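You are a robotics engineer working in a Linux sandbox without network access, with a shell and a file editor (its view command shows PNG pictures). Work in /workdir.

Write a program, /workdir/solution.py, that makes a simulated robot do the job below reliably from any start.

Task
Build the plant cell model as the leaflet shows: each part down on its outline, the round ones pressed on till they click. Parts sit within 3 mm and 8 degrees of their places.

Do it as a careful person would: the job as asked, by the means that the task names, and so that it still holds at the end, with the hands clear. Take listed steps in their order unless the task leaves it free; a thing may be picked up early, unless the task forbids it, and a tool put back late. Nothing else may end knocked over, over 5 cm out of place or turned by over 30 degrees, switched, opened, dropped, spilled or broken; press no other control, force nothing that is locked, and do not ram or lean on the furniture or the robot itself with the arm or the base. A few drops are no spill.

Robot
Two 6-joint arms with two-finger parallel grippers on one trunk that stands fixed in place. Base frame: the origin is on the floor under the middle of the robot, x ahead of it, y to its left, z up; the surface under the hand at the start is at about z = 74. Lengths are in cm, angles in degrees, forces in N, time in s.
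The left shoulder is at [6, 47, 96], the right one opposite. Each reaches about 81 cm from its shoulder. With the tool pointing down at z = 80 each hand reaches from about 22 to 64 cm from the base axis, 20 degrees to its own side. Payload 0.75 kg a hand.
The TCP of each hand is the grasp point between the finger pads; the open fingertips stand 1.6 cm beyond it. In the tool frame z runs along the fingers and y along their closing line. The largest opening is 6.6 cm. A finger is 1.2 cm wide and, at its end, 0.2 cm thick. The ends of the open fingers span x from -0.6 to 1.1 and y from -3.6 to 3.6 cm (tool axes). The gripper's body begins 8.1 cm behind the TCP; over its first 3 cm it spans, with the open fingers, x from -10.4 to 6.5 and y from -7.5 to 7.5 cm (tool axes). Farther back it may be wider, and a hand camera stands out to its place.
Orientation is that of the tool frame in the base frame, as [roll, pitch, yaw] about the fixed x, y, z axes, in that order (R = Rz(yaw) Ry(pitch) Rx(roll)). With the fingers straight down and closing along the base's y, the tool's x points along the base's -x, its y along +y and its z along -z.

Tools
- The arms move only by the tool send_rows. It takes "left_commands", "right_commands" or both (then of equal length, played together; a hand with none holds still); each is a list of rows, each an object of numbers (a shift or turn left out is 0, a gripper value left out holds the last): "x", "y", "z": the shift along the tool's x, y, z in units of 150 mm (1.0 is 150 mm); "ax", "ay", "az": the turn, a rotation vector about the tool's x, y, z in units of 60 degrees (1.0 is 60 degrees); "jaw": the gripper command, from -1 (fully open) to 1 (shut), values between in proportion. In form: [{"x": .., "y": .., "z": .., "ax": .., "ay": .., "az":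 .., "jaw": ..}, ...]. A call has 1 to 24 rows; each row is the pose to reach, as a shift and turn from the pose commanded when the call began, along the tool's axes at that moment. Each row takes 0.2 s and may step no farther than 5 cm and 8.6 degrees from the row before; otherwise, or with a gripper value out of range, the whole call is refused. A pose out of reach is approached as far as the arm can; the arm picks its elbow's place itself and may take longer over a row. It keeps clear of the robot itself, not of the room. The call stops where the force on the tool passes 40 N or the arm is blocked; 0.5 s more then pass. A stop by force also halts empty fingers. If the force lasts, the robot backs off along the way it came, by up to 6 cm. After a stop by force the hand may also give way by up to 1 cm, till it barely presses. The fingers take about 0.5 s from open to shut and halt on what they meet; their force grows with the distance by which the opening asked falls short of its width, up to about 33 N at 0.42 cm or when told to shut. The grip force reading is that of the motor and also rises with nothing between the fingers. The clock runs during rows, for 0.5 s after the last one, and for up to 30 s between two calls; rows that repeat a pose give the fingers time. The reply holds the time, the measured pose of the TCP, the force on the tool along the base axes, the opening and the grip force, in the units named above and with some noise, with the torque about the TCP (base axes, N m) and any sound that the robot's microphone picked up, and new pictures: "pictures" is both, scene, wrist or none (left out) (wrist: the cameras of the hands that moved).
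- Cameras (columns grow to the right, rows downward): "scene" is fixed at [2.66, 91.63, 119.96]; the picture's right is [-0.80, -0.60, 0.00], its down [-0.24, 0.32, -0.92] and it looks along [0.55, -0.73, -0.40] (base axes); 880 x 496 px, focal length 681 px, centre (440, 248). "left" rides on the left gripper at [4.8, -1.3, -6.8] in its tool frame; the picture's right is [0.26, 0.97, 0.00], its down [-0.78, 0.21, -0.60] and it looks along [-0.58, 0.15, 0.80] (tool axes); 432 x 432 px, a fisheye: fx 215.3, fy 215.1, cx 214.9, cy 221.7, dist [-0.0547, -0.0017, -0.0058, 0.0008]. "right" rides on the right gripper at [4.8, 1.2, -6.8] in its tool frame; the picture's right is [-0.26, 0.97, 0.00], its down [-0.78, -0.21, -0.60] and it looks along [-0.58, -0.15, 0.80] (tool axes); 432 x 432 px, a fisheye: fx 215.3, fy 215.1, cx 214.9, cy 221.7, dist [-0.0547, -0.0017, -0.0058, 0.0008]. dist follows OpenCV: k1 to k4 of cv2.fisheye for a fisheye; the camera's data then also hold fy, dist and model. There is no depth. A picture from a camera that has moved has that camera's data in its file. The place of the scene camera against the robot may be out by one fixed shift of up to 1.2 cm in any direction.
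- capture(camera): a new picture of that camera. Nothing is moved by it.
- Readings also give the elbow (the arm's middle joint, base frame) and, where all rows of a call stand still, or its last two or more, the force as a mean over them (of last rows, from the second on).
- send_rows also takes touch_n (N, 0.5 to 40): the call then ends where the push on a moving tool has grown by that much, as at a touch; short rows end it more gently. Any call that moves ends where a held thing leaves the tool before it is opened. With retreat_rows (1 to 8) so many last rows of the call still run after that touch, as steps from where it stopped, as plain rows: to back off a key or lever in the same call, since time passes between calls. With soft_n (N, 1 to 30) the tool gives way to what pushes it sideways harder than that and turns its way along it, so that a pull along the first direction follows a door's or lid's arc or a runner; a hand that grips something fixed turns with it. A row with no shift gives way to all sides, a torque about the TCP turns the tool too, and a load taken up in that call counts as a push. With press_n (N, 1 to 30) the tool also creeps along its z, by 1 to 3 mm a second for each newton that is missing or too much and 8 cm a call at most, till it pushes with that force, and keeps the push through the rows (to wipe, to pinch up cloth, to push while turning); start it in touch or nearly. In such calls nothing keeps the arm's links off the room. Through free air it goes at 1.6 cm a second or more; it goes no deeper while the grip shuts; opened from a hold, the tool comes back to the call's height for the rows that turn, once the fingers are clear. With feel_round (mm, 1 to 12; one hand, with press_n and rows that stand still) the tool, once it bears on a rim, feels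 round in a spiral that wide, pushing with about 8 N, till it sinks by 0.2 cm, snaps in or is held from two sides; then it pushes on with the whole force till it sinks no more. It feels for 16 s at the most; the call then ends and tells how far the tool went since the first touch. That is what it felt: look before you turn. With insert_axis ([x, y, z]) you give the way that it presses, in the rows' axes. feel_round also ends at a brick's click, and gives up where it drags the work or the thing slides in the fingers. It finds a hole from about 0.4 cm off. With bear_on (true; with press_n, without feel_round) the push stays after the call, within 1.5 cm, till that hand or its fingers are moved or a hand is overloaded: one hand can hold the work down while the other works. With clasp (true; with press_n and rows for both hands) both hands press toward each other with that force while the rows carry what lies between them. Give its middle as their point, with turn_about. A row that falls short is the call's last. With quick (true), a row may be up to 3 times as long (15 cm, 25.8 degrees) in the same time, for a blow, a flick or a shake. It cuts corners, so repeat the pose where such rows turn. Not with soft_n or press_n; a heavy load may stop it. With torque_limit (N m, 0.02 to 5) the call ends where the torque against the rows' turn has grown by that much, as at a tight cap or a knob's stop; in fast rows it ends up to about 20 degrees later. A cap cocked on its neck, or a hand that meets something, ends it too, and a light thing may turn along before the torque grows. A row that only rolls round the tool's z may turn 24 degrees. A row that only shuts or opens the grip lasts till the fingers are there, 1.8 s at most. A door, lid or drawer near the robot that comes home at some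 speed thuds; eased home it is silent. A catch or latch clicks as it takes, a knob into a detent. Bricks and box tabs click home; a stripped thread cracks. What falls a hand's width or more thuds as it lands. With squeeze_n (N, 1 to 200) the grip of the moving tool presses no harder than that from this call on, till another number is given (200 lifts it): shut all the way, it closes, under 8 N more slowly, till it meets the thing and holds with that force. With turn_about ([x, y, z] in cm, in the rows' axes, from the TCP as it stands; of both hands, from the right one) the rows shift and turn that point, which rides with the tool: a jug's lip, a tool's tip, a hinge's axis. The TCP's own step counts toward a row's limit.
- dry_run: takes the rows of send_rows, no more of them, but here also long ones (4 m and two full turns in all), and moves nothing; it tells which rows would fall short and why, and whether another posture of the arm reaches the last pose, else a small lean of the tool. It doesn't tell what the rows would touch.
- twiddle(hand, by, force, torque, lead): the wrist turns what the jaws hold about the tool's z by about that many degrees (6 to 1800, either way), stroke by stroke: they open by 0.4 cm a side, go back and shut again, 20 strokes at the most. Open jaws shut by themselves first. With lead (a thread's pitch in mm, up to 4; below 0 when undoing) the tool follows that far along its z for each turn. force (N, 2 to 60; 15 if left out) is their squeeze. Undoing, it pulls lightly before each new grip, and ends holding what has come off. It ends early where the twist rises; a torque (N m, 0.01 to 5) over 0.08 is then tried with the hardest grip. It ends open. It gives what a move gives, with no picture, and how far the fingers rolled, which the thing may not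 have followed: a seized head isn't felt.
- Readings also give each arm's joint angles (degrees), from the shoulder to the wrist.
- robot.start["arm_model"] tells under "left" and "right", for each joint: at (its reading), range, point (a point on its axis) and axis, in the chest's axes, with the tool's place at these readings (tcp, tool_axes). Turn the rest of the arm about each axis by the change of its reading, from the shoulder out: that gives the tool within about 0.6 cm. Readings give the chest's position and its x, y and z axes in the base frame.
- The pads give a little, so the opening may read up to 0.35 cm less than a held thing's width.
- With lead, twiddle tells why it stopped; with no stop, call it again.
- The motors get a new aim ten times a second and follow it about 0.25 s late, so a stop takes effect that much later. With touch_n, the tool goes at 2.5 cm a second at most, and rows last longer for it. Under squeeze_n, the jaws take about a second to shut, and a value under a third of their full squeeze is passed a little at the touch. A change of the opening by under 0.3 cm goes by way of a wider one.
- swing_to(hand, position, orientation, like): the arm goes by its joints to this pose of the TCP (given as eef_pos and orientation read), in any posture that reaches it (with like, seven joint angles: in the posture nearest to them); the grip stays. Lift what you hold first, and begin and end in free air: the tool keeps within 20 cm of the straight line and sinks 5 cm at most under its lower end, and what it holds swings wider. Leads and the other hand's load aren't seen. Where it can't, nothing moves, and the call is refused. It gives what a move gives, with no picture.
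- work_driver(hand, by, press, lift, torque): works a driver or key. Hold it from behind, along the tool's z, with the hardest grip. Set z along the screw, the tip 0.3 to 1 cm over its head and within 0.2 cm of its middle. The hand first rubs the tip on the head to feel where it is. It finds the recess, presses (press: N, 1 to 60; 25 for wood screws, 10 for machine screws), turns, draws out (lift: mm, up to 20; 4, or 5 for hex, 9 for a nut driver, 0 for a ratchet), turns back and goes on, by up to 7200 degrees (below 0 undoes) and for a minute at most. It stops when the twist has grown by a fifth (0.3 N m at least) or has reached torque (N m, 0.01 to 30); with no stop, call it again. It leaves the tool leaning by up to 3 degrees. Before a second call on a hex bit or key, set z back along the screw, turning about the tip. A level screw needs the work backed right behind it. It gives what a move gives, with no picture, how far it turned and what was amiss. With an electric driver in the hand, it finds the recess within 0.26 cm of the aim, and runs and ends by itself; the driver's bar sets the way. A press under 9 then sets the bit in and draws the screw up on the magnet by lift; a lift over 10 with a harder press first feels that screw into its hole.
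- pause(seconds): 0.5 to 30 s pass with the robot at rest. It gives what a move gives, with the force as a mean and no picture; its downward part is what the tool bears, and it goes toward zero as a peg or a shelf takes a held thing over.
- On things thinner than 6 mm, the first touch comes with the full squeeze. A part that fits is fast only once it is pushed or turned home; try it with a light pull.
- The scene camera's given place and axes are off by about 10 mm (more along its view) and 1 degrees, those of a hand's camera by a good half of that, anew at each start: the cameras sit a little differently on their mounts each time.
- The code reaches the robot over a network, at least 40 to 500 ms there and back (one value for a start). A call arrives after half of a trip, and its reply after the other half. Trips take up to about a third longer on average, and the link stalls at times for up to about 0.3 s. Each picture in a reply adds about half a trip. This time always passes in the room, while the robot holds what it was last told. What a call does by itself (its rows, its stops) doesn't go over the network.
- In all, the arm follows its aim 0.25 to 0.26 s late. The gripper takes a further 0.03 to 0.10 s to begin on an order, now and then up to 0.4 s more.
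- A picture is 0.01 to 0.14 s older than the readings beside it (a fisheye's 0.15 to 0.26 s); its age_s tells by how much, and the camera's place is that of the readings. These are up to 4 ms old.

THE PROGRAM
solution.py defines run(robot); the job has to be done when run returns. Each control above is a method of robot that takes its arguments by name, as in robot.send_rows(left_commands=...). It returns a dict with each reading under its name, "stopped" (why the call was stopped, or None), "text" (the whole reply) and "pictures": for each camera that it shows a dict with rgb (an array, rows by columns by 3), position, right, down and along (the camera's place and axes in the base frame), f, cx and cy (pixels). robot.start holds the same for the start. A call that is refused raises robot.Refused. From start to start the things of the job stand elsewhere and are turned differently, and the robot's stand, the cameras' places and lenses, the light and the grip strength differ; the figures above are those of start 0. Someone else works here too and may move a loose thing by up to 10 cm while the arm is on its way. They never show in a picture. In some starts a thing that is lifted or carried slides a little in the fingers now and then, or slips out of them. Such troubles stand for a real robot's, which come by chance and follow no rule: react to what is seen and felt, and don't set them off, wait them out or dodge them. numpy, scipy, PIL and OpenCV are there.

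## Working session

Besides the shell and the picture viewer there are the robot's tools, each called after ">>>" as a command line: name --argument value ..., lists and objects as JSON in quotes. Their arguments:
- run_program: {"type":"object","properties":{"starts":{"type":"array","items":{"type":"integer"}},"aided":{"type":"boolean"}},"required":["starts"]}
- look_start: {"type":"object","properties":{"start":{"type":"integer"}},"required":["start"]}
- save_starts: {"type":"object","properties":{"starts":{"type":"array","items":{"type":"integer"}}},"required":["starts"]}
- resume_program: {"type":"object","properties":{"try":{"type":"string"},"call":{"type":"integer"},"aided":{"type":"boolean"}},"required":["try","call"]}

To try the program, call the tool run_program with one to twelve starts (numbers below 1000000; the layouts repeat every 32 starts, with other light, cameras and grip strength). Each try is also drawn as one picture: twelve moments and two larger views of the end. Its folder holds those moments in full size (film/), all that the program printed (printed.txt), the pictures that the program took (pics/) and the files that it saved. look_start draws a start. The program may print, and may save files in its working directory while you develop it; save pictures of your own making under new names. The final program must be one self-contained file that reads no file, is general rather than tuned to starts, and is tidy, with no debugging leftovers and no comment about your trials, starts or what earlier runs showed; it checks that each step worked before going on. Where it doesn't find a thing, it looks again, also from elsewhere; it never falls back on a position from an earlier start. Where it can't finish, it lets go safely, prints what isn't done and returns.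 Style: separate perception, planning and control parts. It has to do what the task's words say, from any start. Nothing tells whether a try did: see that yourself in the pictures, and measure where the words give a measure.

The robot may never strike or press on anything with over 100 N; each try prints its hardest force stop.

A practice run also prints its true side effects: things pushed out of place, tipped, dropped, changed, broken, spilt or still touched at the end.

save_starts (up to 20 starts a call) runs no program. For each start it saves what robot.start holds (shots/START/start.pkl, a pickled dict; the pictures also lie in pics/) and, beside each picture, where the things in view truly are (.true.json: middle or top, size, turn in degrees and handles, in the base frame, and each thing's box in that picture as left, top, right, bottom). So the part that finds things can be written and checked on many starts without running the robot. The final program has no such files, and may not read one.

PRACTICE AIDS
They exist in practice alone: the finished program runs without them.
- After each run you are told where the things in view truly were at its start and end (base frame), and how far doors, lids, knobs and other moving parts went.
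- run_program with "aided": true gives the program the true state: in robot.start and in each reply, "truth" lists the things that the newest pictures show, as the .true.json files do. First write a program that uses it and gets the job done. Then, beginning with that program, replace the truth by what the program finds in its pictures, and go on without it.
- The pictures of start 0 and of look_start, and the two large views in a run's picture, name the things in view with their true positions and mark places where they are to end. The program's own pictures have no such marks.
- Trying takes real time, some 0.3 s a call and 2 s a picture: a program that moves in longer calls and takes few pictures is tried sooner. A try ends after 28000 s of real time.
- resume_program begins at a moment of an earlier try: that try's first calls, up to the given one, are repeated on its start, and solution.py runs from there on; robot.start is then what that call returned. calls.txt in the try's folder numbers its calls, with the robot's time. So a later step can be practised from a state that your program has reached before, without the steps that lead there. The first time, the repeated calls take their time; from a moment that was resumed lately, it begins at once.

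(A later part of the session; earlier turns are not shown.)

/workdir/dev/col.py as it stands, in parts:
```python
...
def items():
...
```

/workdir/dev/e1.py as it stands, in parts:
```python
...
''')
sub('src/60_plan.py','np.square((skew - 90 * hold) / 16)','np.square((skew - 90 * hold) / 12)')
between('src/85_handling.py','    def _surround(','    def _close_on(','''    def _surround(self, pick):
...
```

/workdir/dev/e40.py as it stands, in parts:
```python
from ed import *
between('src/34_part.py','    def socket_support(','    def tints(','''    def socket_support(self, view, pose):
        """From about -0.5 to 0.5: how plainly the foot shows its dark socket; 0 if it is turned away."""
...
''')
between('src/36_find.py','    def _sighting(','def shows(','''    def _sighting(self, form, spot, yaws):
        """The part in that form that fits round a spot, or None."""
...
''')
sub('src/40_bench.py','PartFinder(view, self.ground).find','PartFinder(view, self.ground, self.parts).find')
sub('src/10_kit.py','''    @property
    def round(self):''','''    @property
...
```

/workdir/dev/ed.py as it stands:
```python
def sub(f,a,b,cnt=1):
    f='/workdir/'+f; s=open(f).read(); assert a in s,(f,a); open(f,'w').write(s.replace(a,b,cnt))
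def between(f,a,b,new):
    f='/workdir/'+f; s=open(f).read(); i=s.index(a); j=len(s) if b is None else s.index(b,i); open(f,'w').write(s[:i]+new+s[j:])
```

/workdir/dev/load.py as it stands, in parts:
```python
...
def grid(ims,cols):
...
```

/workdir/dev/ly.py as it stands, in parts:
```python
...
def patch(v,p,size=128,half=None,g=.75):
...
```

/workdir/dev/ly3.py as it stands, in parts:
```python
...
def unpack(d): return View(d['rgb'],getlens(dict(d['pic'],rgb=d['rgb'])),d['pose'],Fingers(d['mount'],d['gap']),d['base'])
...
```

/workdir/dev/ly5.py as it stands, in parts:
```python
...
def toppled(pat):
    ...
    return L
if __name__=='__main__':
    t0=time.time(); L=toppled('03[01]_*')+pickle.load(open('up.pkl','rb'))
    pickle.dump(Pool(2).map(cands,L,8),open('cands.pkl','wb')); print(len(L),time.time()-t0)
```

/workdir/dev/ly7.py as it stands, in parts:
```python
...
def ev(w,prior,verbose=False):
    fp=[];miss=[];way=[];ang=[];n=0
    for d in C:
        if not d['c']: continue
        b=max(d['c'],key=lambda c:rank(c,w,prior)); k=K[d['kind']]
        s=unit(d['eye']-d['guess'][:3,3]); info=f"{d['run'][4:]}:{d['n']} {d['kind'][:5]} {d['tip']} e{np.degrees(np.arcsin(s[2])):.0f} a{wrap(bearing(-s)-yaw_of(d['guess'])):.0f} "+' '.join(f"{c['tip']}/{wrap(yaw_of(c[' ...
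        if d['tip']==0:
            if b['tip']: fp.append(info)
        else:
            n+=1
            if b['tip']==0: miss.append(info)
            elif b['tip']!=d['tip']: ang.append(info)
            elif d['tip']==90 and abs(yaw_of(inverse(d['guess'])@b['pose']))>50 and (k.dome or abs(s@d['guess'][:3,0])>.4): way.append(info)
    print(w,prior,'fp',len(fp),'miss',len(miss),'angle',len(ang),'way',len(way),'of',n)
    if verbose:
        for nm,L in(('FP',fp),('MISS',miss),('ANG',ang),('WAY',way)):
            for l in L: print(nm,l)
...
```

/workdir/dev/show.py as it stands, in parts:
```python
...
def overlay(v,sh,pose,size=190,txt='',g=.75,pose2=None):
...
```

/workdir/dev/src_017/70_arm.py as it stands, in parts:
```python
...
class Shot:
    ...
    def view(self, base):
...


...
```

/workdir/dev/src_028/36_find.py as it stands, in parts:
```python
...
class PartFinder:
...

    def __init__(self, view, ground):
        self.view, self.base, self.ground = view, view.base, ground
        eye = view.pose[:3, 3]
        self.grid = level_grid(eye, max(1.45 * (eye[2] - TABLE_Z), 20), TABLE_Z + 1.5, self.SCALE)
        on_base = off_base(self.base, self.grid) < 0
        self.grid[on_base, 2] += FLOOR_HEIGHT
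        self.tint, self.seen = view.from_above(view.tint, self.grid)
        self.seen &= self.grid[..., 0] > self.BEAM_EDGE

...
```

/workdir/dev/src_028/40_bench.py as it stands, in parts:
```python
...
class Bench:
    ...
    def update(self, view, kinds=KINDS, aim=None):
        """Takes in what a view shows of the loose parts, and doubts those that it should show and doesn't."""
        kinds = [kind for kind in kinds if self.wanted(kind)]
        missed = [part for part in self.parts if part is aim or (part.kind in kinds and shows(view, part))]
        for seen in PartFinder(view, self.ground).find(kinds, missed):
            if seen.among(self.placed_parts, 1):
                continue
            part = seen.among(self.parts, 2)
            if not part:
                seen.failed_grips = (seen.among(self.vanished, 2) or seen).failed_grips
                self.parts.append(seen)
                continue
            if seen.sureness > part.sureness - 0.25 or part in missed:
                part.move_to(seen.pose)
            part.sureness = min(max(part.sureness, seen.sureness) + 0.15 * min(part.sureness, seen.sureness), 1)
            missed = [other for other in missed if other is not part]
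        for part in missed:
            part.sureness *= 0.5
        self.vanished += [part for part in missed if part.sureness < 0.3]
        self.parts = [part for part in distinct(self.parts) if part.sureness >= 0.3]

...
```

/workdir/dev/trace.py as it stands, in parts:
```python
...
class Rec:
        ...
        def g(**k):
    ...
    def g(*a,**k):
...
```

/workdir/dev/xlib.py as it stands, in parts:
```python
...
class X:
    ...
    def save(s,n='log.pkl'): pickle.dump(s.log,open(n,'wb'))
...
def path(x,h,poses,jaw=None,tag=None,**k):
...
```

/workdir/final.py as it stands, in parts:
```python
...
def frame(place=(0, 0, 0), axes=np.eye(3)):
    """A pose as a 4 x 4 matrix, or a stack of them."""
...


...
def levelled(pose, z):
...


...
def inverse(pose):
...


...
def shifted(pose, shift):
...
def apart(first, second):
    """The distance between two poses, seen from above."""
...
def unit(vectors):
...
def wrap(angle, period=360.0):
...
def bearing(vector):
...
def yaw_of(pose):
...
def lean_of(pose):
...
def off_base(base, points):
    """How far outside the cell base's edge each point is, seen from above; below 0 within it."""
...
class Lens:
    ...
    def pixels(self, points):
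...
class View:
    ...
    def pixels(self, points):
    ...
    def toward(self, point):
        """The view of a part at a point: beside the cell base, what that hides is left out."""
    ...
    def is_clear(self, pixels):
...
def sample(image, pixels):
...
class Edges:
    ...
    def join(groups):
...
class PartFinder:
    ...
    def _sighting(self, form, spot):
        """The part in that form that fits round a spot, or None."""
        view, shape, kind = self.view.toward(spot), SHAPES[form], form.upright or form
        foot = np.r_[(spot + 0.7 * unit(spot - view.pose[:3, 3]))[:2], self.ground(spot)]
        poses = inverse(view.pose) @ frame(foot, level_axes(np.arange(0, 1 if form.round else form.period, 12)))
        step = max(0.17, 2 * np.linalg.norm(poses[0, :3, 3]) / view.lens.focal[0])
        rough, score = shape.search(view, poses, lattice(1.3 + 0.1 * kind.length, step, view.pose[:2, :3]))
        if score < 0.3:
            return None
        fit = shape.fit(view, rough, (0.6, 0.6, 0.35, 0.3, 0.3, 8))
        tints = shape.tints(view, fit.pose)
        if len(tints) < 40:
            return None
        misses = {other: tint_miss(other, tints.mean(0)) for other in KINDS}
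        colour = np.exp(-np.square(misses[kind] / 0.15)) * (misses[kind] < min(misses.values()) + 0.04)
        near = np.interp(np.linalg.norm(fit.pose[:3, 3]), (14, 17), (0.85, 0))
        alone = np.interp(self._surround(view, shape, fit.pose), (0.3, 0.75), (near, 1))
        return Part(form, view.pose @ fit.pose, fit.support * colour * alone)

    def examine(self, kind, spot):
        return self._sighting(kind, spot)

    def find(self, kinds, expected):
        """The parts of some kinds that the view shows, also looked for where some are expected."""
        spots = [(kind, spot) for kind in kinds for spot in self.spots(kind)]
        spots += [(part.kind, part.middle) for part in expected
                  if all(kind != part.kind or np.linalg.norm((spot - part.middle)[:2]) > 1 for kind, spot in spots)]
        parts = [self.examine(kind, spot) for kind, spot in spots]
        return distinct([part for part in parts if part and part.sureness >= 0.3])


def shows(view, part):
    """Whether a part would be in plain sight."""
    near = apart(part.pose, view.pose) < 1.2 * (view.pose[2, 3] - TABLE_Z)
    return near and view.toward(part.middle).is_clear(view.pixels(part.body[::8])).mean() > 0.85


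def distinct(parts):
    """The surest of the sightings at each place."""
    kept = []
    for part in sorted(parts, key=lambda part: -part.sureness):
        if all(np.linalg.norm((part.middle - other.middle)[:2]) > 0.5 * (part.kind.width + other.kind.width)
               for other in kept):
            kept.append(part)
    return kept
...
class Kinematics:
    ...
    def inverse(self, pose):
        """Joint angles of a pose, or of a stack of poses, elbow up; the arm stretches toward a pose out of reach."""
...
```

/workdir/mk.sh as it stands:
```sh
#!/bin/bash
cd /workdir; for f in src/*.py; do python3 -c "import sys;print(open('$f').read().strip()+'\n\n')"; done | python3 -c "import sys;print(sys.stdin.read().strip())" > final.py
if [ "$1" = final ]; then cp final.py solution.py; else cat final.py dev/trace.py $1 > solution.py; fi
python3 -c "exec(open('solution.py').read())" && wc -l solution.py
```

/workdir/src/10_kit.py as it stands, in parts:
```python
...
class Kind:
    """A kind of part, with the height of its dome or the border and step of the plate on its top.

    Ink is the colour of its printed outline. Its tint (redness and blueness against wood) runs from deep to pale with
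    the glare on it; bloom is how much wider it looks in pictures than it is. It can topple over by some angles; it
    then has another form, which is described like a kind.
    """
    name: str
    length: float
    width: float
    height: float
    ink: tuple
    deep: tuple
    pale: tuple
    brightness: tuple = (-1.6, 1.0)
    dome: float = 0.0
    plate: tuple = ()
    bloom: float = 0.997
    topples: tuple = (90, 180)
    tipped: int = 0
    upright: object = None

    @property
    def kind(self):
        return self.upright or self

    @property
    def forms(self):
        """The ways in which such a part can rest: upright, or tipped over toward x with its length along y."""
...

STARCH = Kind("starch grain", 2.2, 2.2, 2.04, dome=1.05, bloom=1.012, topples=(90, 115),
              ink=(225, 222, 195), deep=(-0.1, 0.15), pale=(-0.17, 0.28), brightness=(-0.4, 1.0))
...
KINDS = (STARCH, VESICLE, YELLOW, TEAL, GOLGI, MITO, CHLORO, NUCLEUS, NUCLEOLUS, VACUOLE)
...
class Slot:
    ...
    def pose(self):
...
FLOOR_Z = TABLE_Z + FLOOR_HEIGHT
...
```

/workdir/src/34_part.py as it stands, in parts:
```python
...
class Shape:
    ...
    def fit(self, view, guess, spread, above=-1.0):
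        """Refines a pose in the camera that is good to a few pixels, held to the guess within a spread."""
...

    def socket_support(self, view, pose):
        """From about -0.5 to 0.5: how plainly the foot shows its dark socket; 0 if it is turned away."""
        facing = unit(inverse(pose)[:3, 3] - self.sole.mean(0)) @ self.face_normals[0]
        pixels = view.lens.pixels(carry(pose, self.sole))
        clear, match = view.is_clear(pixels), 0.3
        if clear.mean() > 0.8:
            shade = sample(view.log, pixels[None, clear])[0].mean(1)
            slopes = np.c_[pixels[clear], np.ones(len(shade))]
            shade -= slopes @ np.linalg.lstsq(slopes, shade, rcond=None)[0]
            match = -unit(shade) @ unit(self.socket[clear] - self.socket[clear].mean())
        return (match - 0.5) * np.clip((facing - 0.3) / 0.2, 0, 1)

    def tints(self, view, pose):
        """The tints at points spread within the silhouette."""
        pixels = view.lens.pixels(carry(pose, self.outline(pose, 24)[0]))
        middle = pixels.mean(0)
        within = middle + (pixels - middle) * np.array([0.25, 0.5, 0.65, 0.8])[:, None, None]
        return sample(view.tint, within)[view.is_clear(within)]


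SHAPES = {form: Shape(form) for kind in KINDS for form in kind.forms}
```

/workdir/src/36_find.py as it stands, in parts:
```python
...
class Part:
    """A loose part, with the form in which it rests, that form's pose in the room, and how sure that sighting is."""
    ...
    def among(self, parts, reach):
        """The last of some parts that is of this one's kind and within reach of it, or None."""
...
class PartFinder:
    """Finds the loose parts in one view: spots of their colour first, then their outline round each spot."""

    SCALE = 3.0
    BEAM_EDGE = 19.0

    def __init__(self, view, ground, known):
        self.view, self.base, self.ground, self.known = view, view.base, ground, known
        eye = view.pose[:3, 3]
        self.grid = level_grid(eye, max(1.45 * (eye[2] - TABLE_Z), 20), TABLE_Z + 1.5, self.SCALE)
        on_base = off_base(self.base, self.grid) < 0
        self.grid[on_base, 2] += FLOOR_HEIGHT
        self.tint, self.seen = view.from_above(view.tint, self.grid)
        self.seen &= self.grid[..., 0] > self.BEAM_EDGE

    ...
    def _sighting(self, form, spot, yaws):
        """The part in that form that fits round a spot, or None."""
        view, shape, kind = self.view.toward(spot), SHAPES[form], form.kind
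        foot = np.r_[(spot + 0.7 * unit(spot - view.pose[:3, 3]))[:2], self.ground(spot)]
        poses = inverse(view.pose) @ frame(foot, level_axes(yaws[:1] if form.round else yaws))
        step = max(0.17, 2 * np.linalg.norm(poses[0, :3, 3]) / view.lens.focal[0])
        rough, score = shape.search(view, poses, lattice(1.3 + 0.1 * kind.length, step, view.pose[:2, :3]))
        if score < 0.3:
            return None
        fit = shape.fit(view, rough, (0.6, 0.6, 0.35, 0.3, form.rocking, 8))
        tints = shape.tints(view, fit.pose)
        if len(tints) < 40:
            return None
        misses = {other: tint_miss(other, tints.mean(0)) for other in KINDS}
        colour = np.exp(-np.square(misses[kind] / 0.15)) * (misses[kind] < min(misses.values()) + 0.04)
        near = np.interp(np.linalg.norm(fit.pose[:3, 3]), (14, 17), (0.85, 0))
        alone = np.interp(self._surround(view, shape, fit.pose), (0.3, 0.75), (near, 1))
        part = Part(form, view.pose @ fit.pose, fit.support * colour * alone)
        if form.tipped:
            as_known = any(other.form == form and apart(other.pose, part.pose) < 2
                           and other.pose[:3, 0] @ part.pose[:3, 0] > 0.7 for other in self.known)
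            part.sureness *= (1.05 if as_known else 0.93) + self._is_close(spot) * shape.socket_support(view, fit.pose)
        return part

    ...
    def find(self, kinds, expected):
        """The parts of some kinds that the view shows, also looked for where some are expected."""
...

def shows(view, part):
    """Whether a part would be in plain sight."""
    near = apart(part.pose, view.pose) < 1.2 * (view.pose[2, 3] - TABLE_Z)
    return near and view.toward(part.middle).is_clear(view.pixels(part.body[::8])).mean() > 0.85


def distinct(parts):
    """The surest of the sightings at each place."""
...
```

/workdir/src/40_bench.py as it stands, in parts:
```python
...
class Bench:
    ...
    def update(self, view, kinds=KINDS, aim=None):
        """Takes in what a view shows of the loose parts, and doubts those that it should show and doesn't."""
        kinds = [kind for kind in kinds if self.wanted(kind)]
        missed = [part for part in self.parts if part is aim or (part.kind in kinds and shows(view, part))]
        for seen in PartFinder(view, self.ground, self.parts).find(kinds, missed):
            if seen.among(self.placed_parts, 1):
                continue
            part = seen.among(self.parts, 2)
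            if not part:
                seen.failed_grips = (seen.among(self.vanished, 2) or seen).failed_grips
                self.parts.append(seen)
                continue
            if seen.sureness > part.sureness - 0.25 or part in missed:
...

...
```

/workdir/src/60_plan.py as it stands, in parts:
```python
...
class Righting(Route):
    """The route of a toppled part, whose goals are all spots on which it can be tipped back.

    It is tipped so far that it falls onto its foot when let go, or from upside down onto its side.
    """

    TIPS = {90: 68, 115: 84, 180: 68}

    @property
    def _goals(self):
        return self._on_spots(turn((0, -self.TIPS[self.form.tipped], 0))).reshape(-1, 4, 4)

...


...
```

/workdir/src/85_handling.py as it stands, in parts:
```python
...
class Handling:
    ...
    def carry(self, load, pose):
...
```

```bash
cd /workdir/dev; cat > lz1.py <<'E'
from ly3 import *
from ly5 import toppled
from multiprocessing import Pool
def one(d):
    v=unpack(d['view']); k=K[d['kind']]; g=d['guess']; rng=np.random.default_rng(d['n'])
    known=Part(k,shifted(levelled(g,g[2,3]),np.r_[rng.normal(0,.3,2),0]))
    F=PartFinder(v,lambda p:FLOOR_Z if off_base(v.base,p)<0 else min(max(g[2,3],74),74.6),[known])
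    allp=[]; f0=F._sightings
    def f(kind,spot): r=f0(kind,spot); allp.extend(p for p in r if p); return r
    F._sightings=f; t0=time.process_time(); ps=F.find([k],[known]); t=time.process_time()-t0
    p=known.among(ps,2.5); pk=lambda p:dict(tip=p.form.tipped,pose=p.pose,sure=p.sureness)
    return dict({a:b for a,b in d.items() if a!='view'},best=p and pk(p),c=[pk(q) for q in allp if apart(q.pose,g)<2.5],others=[pk(q) for q in ps if q is not p],eye=v.pose[:3,3],t=t)
def report(C):
    R={n:[] for n in('FP','MISS','ANG','WAY','NONE')}; n=0
    for d in C:
        b=d['best']; k=K[d['kind']]; s=unit(d['eye']-d['guess'][:3,3]); cs=sorted(d['c'],key=lambda c:-c['sure'])[:4]
        info=f"{d['run'][4:]}:{d['n']} {d['kind'][:5]} {d['tip']} e{np.degrees(np.arcsin(s[2])):.0f} a{wrap(bearing(-s)-yaw_of(d['guess'])):.0f} "+' '.join(f"{c['tip']}/{wrap(yaw_of(c['pose'])-yaw_of(d['guess'])):.0f}:{c['sure']:.2f}" for c in cs)
        n+=d['tip']>0
        if not b: R['NONE'].append(info)
        elif d['tip']==0:
            if b['tip']: R['FP'].append(info)
        elif b['tip']==0: R['MISS'].append(info)
        elif b['tip']!=d['tip']: R['ANG'].append(info)
        elif d['tip']==90 and abs(yaw_of(inverse(d['guess'])@b['pose']))>50 and (k.dome or abs(s@d['guess'][:3,0])>.4): R['WAY'].append(info)
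    print({a:len(b) for a,b in R.items()},'of',n,len(C)-n,'cpu',np.mean([d['t'] for d in C]),max(d['t'] for d in C))
    for a,L in R.items():
        for l in L: print(a,l)
    m=sorted(max([c['sure'] for c in d['c'] if c['tip']==0],default=0)-max([c['sure'] for c in d['c'] if c['tip']],default=0) for d in C if not d['tip']); print('upright margins',np.array(m[:16]))
    print('others toppled',sum(o['tip']>0 for d in C for o in d['others']),'upright',sum(o['tip']==0 for d in C for o in d['others']))
if __name__=='__main__':
    if not os.path.exists('down.pkl') or sys.argv[1:]: pickle.dump(toppled('03[01]_*'),open('down.pkl','wb'))
    L=pickle.load(open('down.pkl','rb'))+pickle.load(open('up.pkl','rb'))
    C=Pool(2).map(one,L,8); pickle.dump(C,open('cands.pkl','wb')); report(C)
E
time OMP_NUM_THREADS=1 python3 lz1.py
```

```text
{'FP': 2, 'MISS': 0, 'ANG': 4, 'WAY': 4, 'NONE': 1} of 161 425 cpu 0.7077989914232085 2.043619694
FP start172:302 mitoc 0 e63 a-15 0/180:0.89 0/180:0.89 0/180:0.89 90/-92:0.57
FP start172:330 mitoc 0 e63 a-15 0/180:0.88 0/180:0.88 90/88:0.56 90/88:0.56
ANG start1:180 nucle 115 e52 a-75 90/25:0.69 0/29:0.61 90/112:0.58 115/113:0.56
ANG start4:74 starc 115 e75 a-116 90/-0:0.86 90/-1:0.86 115/-8:0.76 115/-8:0.76
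ANG start7:59 starc 115 e66 a96 90/-14:0.82 115/-2:0.74 115/-107:0.59 0/-90:0.54
ANG start7:62 starc 115 e67 a-98 90/12:0.81 115/-2:0.72 115/105:0.58 90/104:0.54
WAY start1:139 vesic 90 e49 a13 90/-175:0.78 90/1:0.72 0/29:0.64
WAY start2:153 nucle 90 e57 a46 90/-98:0.56 0/0:0.52 90/180:0.52 115/-93:0.50
WAY start4:172 teal  90 e49 a41 90/178:0.90 90/178:0.90 90/178:0.90 90/-1:0.72
WAY start7:313 mitoc 90 e66 a10 90/-179:0.80 90/-179:0.80 0/-88:0.50 0/-87:0.48
NONE start4:61 starc 115 e51 a8 90/-7:0.11 90/-14:0.08 0/-0:0.00 90/166:0.00
upright margins [0.01 0.05 0.05 0.06 0.07 0.07 0.07 0.08 0.09 0.1  0.1  0.11 0.12 0.12 0.13 0.14]
others toppled 60 upright 56
real	3m56.261s
user	7m32.767s
sys	0m2.208s
```

```bash
cd /workdir/dev; cat > lz2.py <<'E'
from ly3 import *
C=pickle.load(open('cands.pkl','rb')); L=pickle.load(open('down.pkl','rb'))+pickle.load(open('up.pkl','rb')); ims=[]
for d,l in zip(C,L):
    for o in d['others']+([d['best']] if d['tip']==0 and d['best'] else []):
        if o['tip']:
            k=K[d['kind']]; f=[f for f in k.forms if f.tipped==o['tip']][0]; v=unpack(l['view'])
            ims.append((o['sure'],overlay(v,SHAPES[f],inverse(v.pose)@o['pose'],128,f"{d['kind'][:3]} {o['tip']} {o['sure']:.2f} d{np.linalg.norm(o['pose'][:3,3]-d['eye']):.0f}")))
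ims.sort(key=lambda x:-x[0]); save('a',grid([i for _,i in ims],11))
E
python3 lz2.py
```

```text
(no output)
```

View /workdir/v/a.png

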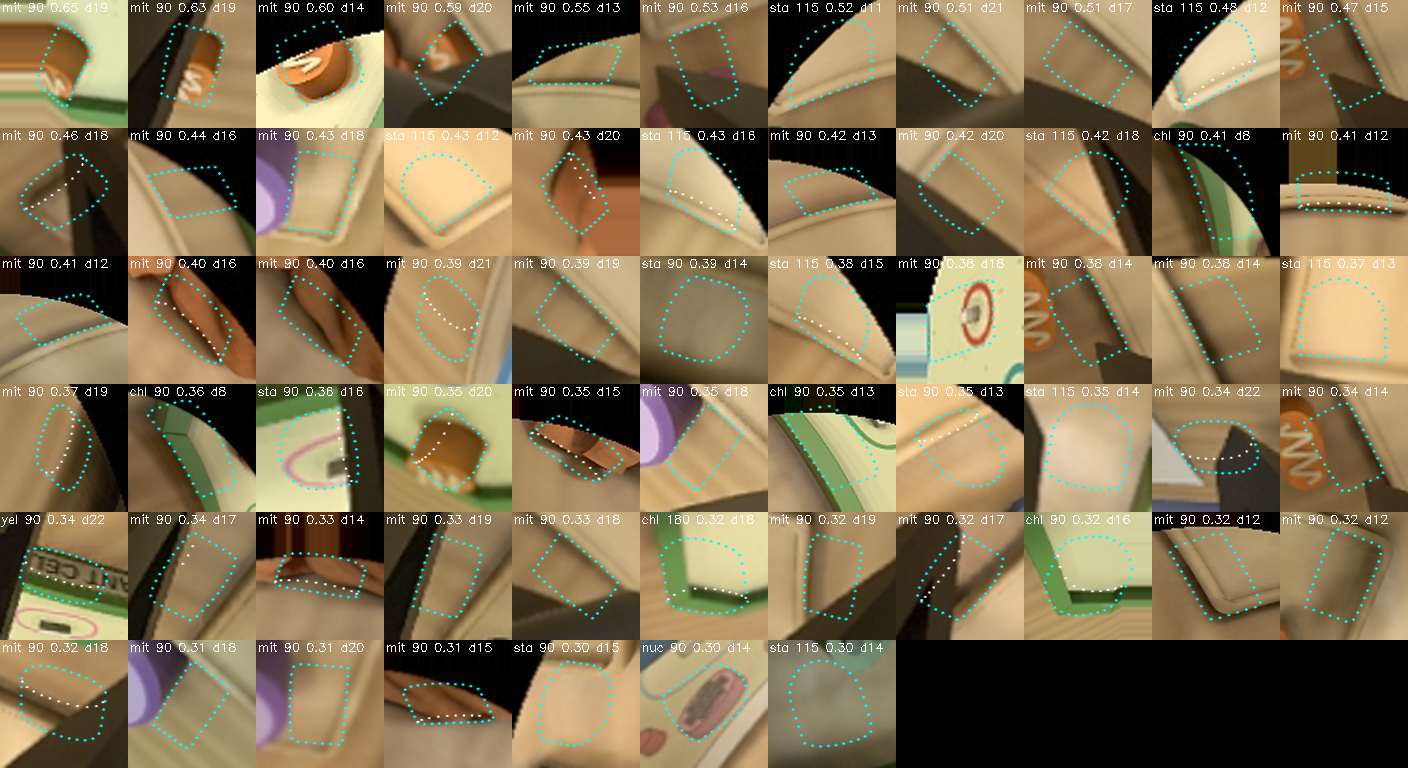

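```bash
cd /workdir/dev; cat > e41.py <<'E'
from ed import *
between('src/36_find.py','''        part = Part(form, view.pose @ fit.pose, fit.support * colour * alone)''','def shows(','''        return Part(form, view.pose @ fit.pose, fit.support * colour * alone)

    def _toppled_sightings(self, spot, known):
        """How a known part might lie toppled round a spot; only a close view tells that anew."""
        close = np.linalg.norm(spot - self.view.pose[:3, 3]) < 20
        for form, half in itertools.product(known.kind.forms[1:], (0, 180)):
            part = (close or form == known.form) and self._sighting(form, spot, half + self.YAWS)
            if part:
                as_known = form == known.form and part.pose[:3, 0] @ known.pose[:3, 0] > 0.7
                socket = SHAPES[form].socket_support(self.view.toward(spot), inverse(self.view.pose) @ part.pose)
                part.sureness *= (1.05 if as_known else 0.93) + close * socket
                if as_known or part.sureness > 0.5:
                    yield part

    def find(self, kinds, expected):
        """The parts of some kinds that the view shows, also looked for where some are expected."""
        spots = [(kind, spot) for kind in kinds for spot in self.spots(kind)]
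        spots += [(part.kind, part.middle) for part in expected
                  if all(kind != part.kind or np.linalg.norm((spot - part.middle)[:2]) > 1 for kind, spot in spots)]
        parts = [self._sighting(kind, spot, self.YAWS) for kind, spot in spots]
        for kind, spot in spots:
            if known := Part(kind, frame(spot)).among(expected, 2):
                parts += self._toppled_sightings(spot, known)
        return distinct([part for part in parts if part and part.sureness >= 0.3])


''')
sub('src/36_find.py','''    def __init__(self, view, ground, known):
        self.view, self.base, self.ground, self.known = view, view.base, ground, known
''','''    def __init__(self, view, ground):
        self.view, self.base, self.ground = view, view.base, ground
''')
sub('src/36_find.py','''    BEAM_EDGE = 19.0
''','''    BEAM_EDGE = 19.0
    YAWS = np.arange(0, 180, 12)
''')
sub('src/40_bench.py','PartFinder(view, self.ground, self.parts).find','PartFinder(view, self.ground).find')
sub('src/10_kit.py','''    topples: tuple = (90, 180)
''','''    topples: tuple = (90, 180)
    tip_back: int = 68
''')
sub('src/10_kit.py','topples=(90, 115),','topples=(90, 115), tip_back=84,',2)
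sub('src/10_kit.py','''    then has another form, which is described like a kind.
''','''    then has another form, which is described like a kind. Tipped back so far, it falls onto its foot when let go, or
    from upside down onto its side.
''')
sub('src/60_plan.py','''    """The route of a toppled part, whose goals are all spots on which it can be tipped back.

    It is tipped so far that it falls onto its foot when let go, or from upside down onto its side.
    """

    TIPS = {90: 68, 115: 84, 180: 68}
''','''    """The route of a toppled part, whose goals are all spots on which it can be tipped back."""
''')
sub('src/60_plan.py','-self.TIPS[self.form.tipped]','-self.form.tip_back')
sub('dev/lz1.py',',74.6),[known])',',74.6))')
sub('dev/lz1.py','''allp=[]; f0=F._sightings
    def f(kind,spot): r=f0(kind,spot); allp.extend(p for p in r if p); return r
    F._sightings=f;''','''allp=[]; f0=F._sighting
    def f(*a): r=f0(*a); allp.extend([r] if r else []); return r
    F._sighting=f;''')
sub('dev/lz1.py','p=known.among(ps,2.5)','p=known.among(ps[::-1],2.5)')
E
python3 e41.py
cat > lz3.py <<'E'
from ly3 import *
C=pickle.load(open('cands.pkl','rb')); L=pickle.load(open('down.pkl','rb')); ims=[]
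for a in sys.argv[1:]:
    r,n=a.split(':'); i=[i for i,d in enumerate(L) if d['run'][4:]=='start'+r and d['n']==int(n)][0]; d=C[i]; k=K[d['kind']]; v=unpack(L[i]['view'])
    cs=[c for c in d['c'] if c['tip']==d['tip']]; c=min(cs,key=lambda c:abs(yaw_of(inverse(d['guess'])@c['pose'])))
    f=[f for f in k.forms if f.tipped==c['tip']][0]; cp=inverse(v.pose)@c['pose']
    ims+=[patch(v,carry(c['pose'],(0,0,.9)),210,k.length/2+.8),overlay(v,SHAPES[f],cp,210,f"{a} {c['sure']:.2f} s{SHAPES[f].socket_support(v,cp):.2f} l{lean_of(c['pose']):.0f}")]
save('a',grid(ims,6))
E
python3 lz3.py 1:139 2:153 4:172 7:313 1:180 4:61
```

```text
(no output)
```

View /workdir/v/a.png

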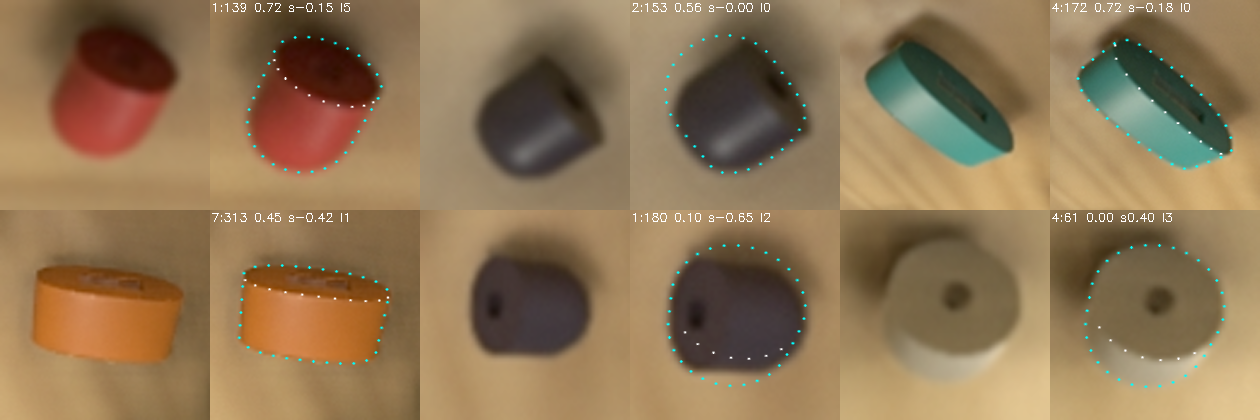

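```bash
cd /workdir/dev; sed -i 's/def f(\*a): r=f0(\*a); allp.extend(\[r\] if r else \[\]); return r/def f(*a):\n        r=f0(*a)\n        if r: allp.append(r); r.raw=r.sureness\n        return r/; s/sure=p.sureness)/sure=p.sureness,raw=p.raw)/' lz1.py; OMP_NUM_THREADS=1 python3 lz1.py
cat > lz4.py <<'E'
from ly3 import *
from lz1 import report
C=pickle.load(open('cands.pkl','rb')); L=pickle.load(open('down.pkl','rb'))+pickle.load(open('up.pkl','rb'))
def feats(sh,view,pose):
    facing = unit(inverse(pose)[:3, 3] - sh.sole.mean(0)) @ sh.face_normals[0]
    px=view.lens.pixels(carry(pose,sh.sole)); clear=view.is_clear(px)
    if facing<.3 or clear.mean()<=.8: return dict(f=facing,ok=False)
    col=sample(view.log,px[None,clear])[0]; A=np.c_[px[clear],np.ones(len(col))]
    res=col-A@np.linalg.lstsq(A,col,rcond=None)[0]; so=sh.socket[clear]
    r=-unit(res.mean(1))@unit(so-so.mean())
    res=col-A@np.linalg.lstsq(A[~so],col[~so],rcond=None)[0]; e=np.linalg.norm(res,axis=1)
    return dict(f=facing,ok=True,r=r,ein=np.sqrt(np.square(e[so]).mean()),eout=np.sqrt(np.square(e[~so]).mean()),mout=np.median(e[~so]),aout=e[~so].mean())
for d,l in zip(C,L):
    v=unpack(l['view']); k=K[d['kind']]
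    for c in d['c']:
        if c['tip']:
            f=[f for f in k.forms if f.tipped==c['tip']][0]; c['ft']=feats(SHAPES[f],v.toward(c['pose'][:3,3]),inverse(v.pose)@c['pose'])
            c['true']=d['tip']>0 and abs(c['tip']-d['tip'])<30 and abs(yaw_of(inverse(d['guess'])@c['pose']))<35
pickle.dump(C,open('cands2.pkl','wb'))
for k in KINDS:
    for tr in(True,False):
        F=[c['ft'] for d in C if d['kind']==k.name for c in d['c'] if c['tip'] and c['true']==tr and c['ft']['ok'] and c['ft']['f']>.4 and c['raw']>.55]
        if F: print(k.name[:6],tr,len(F),*[f"{n}{np.percentile([g(f) for f in F],[0,10,50,90,100])}" for n,g in(('r',lambda f:f['r']),('q',lambda f:f['ein']/f['eout']),('o',lambda f:f['aout']*10))])
E
python3 lz4.py
```

```text
{'FP': 0, 'MISS': 2, 'ANG': 4, 'WAY': 4, 'NONE': 2} of 161 425 cpu 0.34616483797269626 0.8824272310000083
MISS start1:254 mitoc 90 e73 a-78 90/-0:0.43 90/-0:0.43 90/-0:0.43 90/180:0.41
MISS start4:221 mitoc 90 e82 a74 90/0:0.46 90/-0:0.46 90/180:0.45 90/180:0.45
ANG start1:180 nucle 115 e52 a-75 90/25:0.69 0/29:0.61 90/112:0.58 115/113:0.56
ANG start4:74 starc 115 e75 a-116 90/-0:0.86 90/-1:0.86 115/-8:0.76 115/-8:0.76
ANG start7:59 starc 115 e66 a96 90/-14:0.82 115/-2:0.74 115/-107:0.59 0/-90:0.54
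ANG start7:62 starc 115 e67 a-98 90/12:0.81 115/-2:0.72 115/105:0.58 90/104:0.54
WAY start1:139 vesic 90 e49 a13 90/-175:0.78 90/1:0.72 0/29:0.64
WAY start2:153 nucle 90 e57 a46 90/-98:0.56 0/0:0.52 90/180:0.52 115/-93:0.50
WAY start4:172 teal  90 e49 a41 90/178:0.90 90/178:0.90 90/-1:0.72 90/-1:0.72
WAY start7:313 mitoc 90 e66 a10 90/-179:0.80 90/-179:0.80 0/-88:0.50 0/-87:0.48
NONE start1:262 mitoc 90 e60 a-72 90/-0:0.49 90/-0:0.49 90/-0:0.49 90/-180:0.48
NONE start4:61 starc 115 e51 a8 90/-7:0.11 90/-14:0.08 0/-0:0.00 90/166:0.00
upright margins [0.01 0.05 0.05 0.06 0.07 0.07 0.07 0.08 0.09 0.1  0.1  0.11 0.12 0.12 0.13 0.14]
others toppled 0 upright 63
starch True 26 r[0.15 0.27 0.88 0.93 0.93] q[ 0.95  1.27  9.03 11.58 12.04] o[0.45 0.46 0.61 2.55 3.37]
starch False 12 r[-0.56 -0.51 -0.36 -0.01  0.08] q[0.46 0.5  1.41 2.03 2.31] o[0.69 0.71 1.11 1.57 1.92]
vesicl True 11 r[0.35 0.48 0.78 0.8  0.8 ] q[2.19 4.03 5.38 7.61 7.61] o[0.61 0.61 0.81 1.   1.01]
vesicl False 16 r[-0.22  0.03  0.19  0.33  0.43] q[0.62 0.67 0.77 1.07 1.1 ] o[0.67 0.7  0.79 1.35 2.4 ]
yellow True 6 r[0.77 0.78 0.87 0.89 0.89] q[3.54 3.55 4.72 4.89 4.89] o[1.28 1.28 1.41 1.59 1.59]
yellow False 141 r[-0.44 -0.08  0.07  0.24  0.32] q[0.38 0.71 1.03 1.2  1.26] o[0.81 0.97 3.2  4.63 5.59]
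teal r True 7 r[0.32 0.32 0.73 0.89 0.89] q[2.94 2.98 4.47 6.35 6.89] o[0.74 0.74 1.17 1.42 1.72]
teal r False 110 r[-0.33 -0.27  0.05  0.3   0.33] q[0.4  0.92 1.15 1.4  1.91] o[1.44 1.94 3.21 4.28 4.57]
golgi  True 2 r[0.8 0.8 0.8 0.8 0.8] q[5. 5. 5. 5. 5.] o[0.67 0.67 0.67 0.67 0.67]
golgi  False 118 r[-0.17 -0.1   0.03  0.18  0.29] q[0.85 0.94 1.07 1.27 1.57] o[1.37 1.95 2.44 2.81 3.02]
mitoch True 2 r[0.7 0.7 0.7 0.7 0.7] q[3.52 3.52 3.52 3.52 3.52] o[1.03 1.03 1.03 1.03 1.04]
mitoch False 438 r[-0.44 -0.11  0.01  0.2   0.46] q[0.57 0.9  1.08 1.29 1.66] o[0.49 2.73 3.76 4.93 5.45]
chloro False 266 r[-0.05  0.04  0.12  0.24  0.47] q[0.62 1.   1.12 1.29 1.71] o[1.67 1.95 2.4  3.77 4.59]
nucleo True 13 r[-0.22  0.33  0.81  0.87  0.88] q[0.74 1.2  6.28 7.39 8.3 ] o[0.56 0.59 0.71 2.63 2.76]
nucleo False 24 r[-0.44 -0.18  0.06  0.21  0.23] q[0.24 0.31 0.46 0.81 1.24] o[0.72 1.02 1.69 2.24 2.45]
```

```bash
cd /workdir/dev; cat > lz5.py <<'E'
from ly3 import *
from lz1 import report
C=pickle.load(open('cands2.pkl','rb'))
def ev(w,q0,f0,f1,hid,prior=.93,thr=.4):
    for d in C:
        for c in d['c']:
            if c['tip']:
                f=c['ft']; s=np.clip(np.log(f['ein']/f['eout']/q0),-.7,.7)*w if f['ok'] else hid
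                c['sure']=c['raw']*(prior+s*np.clip((f['f']-f0)/(f1-f0),0,1))
        cs=[c for c in d['c'] if c['sure']>(thr if c['tip'] else .3)]; d['best']=max(cs,key=lambda c:c['sure']) if cs else None
    report(C)
ev(.5,2,.3,.5,-.2)
E
python3 lz5.py; python3 lz3.py 1:254 4:221 1:262 4:74 7:59 7:62
```

```text
{'FP': 1, 'MISS': 0, 'ANG': 4, 'WAY': 1, 'NONE': 1} of 161 425 cpu 0.34616483797269626 0.8824272310000083
FP start166:191 teal  0 e49 a-174 180/-90:0.60 180/90:0.60 0/-5:0.53 0/2:0.44
ANG start1:180 nucle 115 e52 a-75 90/25:0.69 0/29:0.61 90/112:0.58 115/113:0.56
ANG start4:74 starc 115 e75 a-116 90/-0:0.86 90/-1:0.86 115/-8:0.76 115/-8:0.76
ANG start7:59 starc 115 e66 a96 90/-14:0.82 115/-2:0.74 115/-107:0.59 0/-90:0.54
ANG start7:62 starc 115 e67 a-98 90/12:0.81 115/-2:0.72 115/105:0.58 90/104:0.54
WAY start2:153 nucle 90 e57 a46 90/-98:0.56 0/0:0.52 90/180:0.52 115/-93:0.50
NONE start4:61 starc 115 e51 a8 90/-7:0.13 90/-14:0.10 0/-0:0.00 90/166:0.00
upright margins [-0.06  0.02  0.05  0.05  0.06  0.07  0.07  0.07  0.08  0.1   0.1   0.11  0.13  0.14  0.14  0.14]
others toppled 0 upright 63
```

View /workdir/v/a.png

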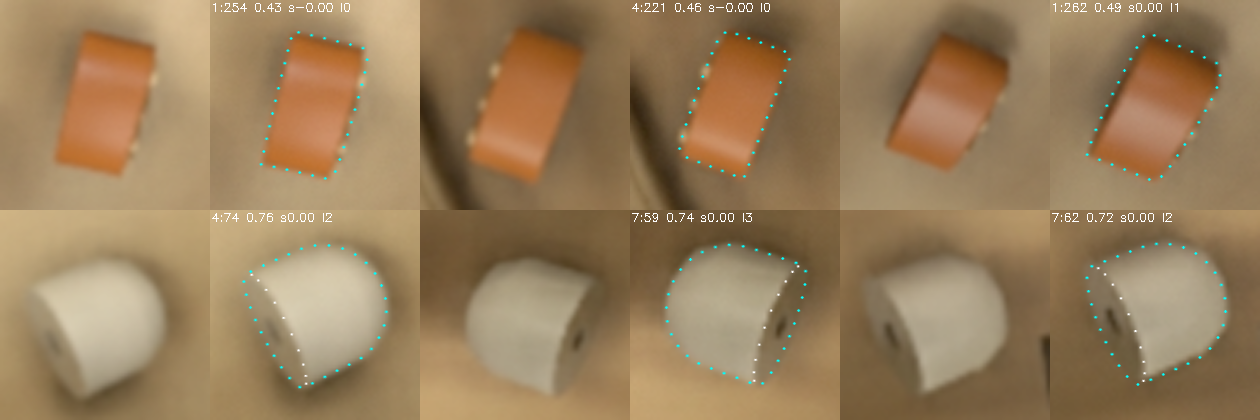

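```bash
cd /workdir/dev; cat > e42.py <<'E'
from ed import *
between('src/34_part.py','    def socket_support(','    def tints(','''    def socket_support(self, view, pose):
        """From -0.35 to 0.35: whether the foot is seen to be plain but for its socket; 0 if it is turned away."""
        facing = unit(inverse(pose)[:3, 3] - self.sole.mean(0)) @ self.face_normals[0]
        pixels = view.lens.pixels(carry(pose, self.sole))
        clear, support = view.is_clear(pixels), -0.2
        if clear.mean() > 0.8:
            colours, socket = sample(view.log, pixels[None, clear])[0], self.socket[clear]
            slopes = np.c_[pixels[clear], np.ones(len(colours))]
            marks = np.square(colours - slopes @ np.linalg.lstsq(slopes[~socket], colours[~socket], rcond=None)[0])
            support = 0.25 * np.log(np.clip(marks[socket].mean() / (4 * marks[~socket].mean() + 1e-9), 0.25, 4))
        return support * np.clip((facing - 0.3) / 0.2, 0, 1)

''')
sub('src/36_find.py','if as_known or part.sureness > 0.5:','if as_known or part.sureness > 0.4:')
E
python3 e42.py
cat > lz6.py <<'E'
from ly3 import *
C=pickle.load(open('cands2.pkl','rb')); L=pickle.load(open('down.pkl','rb'))+pickle.load(open('up.pkl','rb')); ims=[]
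U=[(max([c['raw'] for c in d['c'] if not c['tip']],default=0),i) for i,d in enumerate(C) if not d['tip']]
for s,i in sorted(U)[:14]:
    d=C[i]; k=K[d['kind']]; v=unpack(L[i]['view']); c=max([c for c in d['c'] if not c['tip']],key=lambda c:c['raw'])
    ims.append(overlay(v,SHAPES[k],inverse(v.pose)@c['pose'],190,f"{d['run'][9:]}:{d['n']} {s:.2f} {apart(c['pose'],d['guess']):.1f}"))
save('a',grid(ims,7))
E
python3 lz6.py
```

```text
(no output)
```

View /workdir/v/a.png

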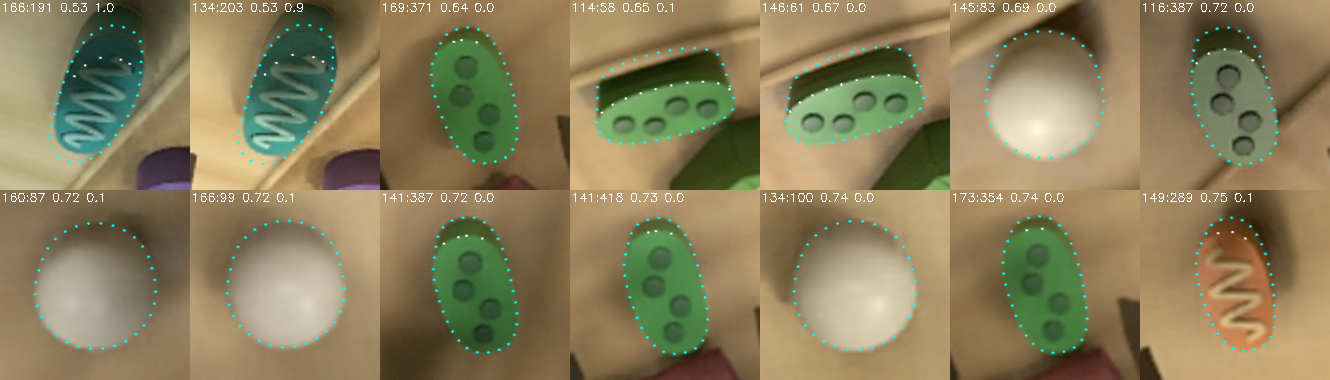

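```bash
cd /workdir/dev; python3 - <<'E'
from ed import *
sub('src/36_find.py','if as_known or part.sureness > 0.4:','if as_known or (part.sureness > 0.4 and socket > -0.1):')
E
grep -A12 "TAKE teal" ../runs/027_start166/log.txt | head -30; grep -A8 "TAKE teal" ../runs/025_start134/log.txt | head -20; grep -h "teal.*\(moved\|get round\|didn't hold\|seen\)" ../runs/02[4-7]_*/log.txt | head
```

```text
 187  356 TAKE teal reticulum left (62.3,15.3,74.49 y100 l0) h-80 t35 skew 0 gap 4.2/0.62 cost 6.3
 194  372     stand _surround [0.97 0.26 0.03 4.73] 0.88 (62.1,15.3,74.53 y100 l0) TRUE [61.9, 15.2] z74.6 y-80 l0
 196  375     settle [ 0.12 -0.05  0.01]
 197  375     stand _surround [0.55 0.38 0.07 1.2 ] 0.88 (61.6,15.8,74.61 y101 l0) TRUE [61.5, 15.7] z74.6 y-78 l0
 199  378     settle [ 0.04 -0.1   0.1 ]
 200  378     stand _surround [0.32 0.3  0.   0.65] 0.92 (61.3,16.1,74.60 y102 l0) TRUE [61.1, 15.9] z74.6 y-78 l0
 202  382     settle [ 0.01 -0.04  0.  ]
 203  382     stand _surround [0.02 0.04 0.04 0.21] 0.93 (61.2,16.1,74.64 y102 l0) TRUE [61.1, 16.0] z74.6 y-78 l0
 205  385     stand _close_on [-0.08 -0.04 -0.06 -0.26] 0.87 (61.4,16.0,74.57 y102 l0) TRUE [61.2, 16.0] z74.6 y-78 l0
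 206  386   held [1.18 0.04 2.29] gap 2.1
 206  386 SET (34.0,2.0,74.00 y30 l0) h-150 t35
 210  395 TAKE teal reticulum right (34.0,2.0,74.00 y30 l0) h30 t0 skew 0 gap 4.2/0.62 cost 0.2
 216  410     stand _surround [-0.04 -0.01 -0.01  0.11] 0.93 (34.2,2.3,74.15 y31 l0) TRUE [33.9, 2.3] z74.0 y-150 l0
 218  413     settle [-0.02 -0.   -0.  ]
 219  413     stand _surround [-0.01  0.02  0.06  0.03] 0.97 (34.2,2.3,74.12 y31 l0) TRUE [33.9, 2.3] z74.0 y-150 l0
 221  416     stand _close_on [-0.02  0.01  0.06 -0.03] 0.96 (34.2,2.3,74.16 y31 l0) TRUE [33.9, 2.3] z74.0 y-150 l0
 222  418   held [0.3  0.01 2.16] gap 2.1
 222  418 FIT 4 h80 t0
 224  422     inhand [-0.02  0.01 -0.11  0.01  0.21 -0.26] 1.00
 224  422     sight [ 0.09 -0.08  3.18 -0.33  0.05 -0.09] 369 0.96
 228  429     settle [-0.14  0.   -0.06]
 229  429     inhand [ 0.    0.01  0.01  0.01 -0.08  0.08] 1.00
 229  429     sight [ 0.17 -0.12  1.23  0.53  0.2   0.01] 331 0.92
 230  431     settle [ 0.01  0.02 -0.01]
 197  388 TAKE teal reticulum left (62.2,15.3,74.56 y100 l0) h-80 t35 skew 0 gap 4.2/0.62 cost 6.3
 206  406     stand _surround [0.89 0.09 0.22 4.16] 0.89 (62.2,15.3,74.63 y100 l0) TRUE [62.1, 15.2] z74.6 y-80 l0
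 208  409     settle [-0.1   0.07 -0.09]
 209  409     stand _surround [ 0.11  0.13 -0.    0.24] 0.82 (62.1,15.4,74.62 y100 l0) TRUE [61.9, 15.3] z74.6 y-80 l0
 211  412     stand _close_on [-0.05 -0.07 -0.01  0.24] 0.79 (62.1,15.3,74.61 y100 l0) TRUE [62.0, 15.3] z74.6 y-80 l0
 212  413   held [0.95 0.07 2.02] gap 2.13
 212  413 SET (34.0,2.0,74.00 y30 l0) h-150 t35
 216  423 TAKE teal reticulum right (34.0,2.0,74.00 y30 l0) h30 t0 skew 0 gap 4.2/0.62 cost 0.2
 222  437     stand _surround [-0.03  0.04 -0.05  0.25] 0.91 (34.1,2.2,74.19 y30 l0) TRUE [33.9, 2.2] z74.0 y-150 l0
 224  440     stand _close_on [-0.17  0.03  0.14  0.01] 0.88 (34.0,2.1,74.22 y30 l0) TRUE [33.8, 2.1] z74.0 y-150 l0
 225  442   held [0.38 0.03 2.21] gap 2.11
 225  442 FIT 4 h79 t0
 227  446     inhand [ 0.01 -0.   -0.01  0.    0.03 -0.11] 0.97
 227  446     sight [-0.01  0.06  3.23 -0.11  0.19  0.03] 334 0.94
 231  453     settle [ 0.08  0.04 -0.04]
 232  453     inhand [ 0.01  0.    0.    0.01 -0.04  0.01] 1.00
```

```bash
cd /workdir; ./mk.sh; python3 dev/lint.py
```

```text
2664 solution.py
lines 2576 over120: []
no docstring: []
['# The kit, as the leaflet shows it', '# Geometry', '# Perception: pictures', '# Perception: the cell base', '# Perception: the parts', '# Perception: the table', '# Perception: what is known of the table', "# The arms' geometry and its calibration", '# Planning', '# Control: one arm', '# Control: looking round', '# Control: handling the parts', '# The job']
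```

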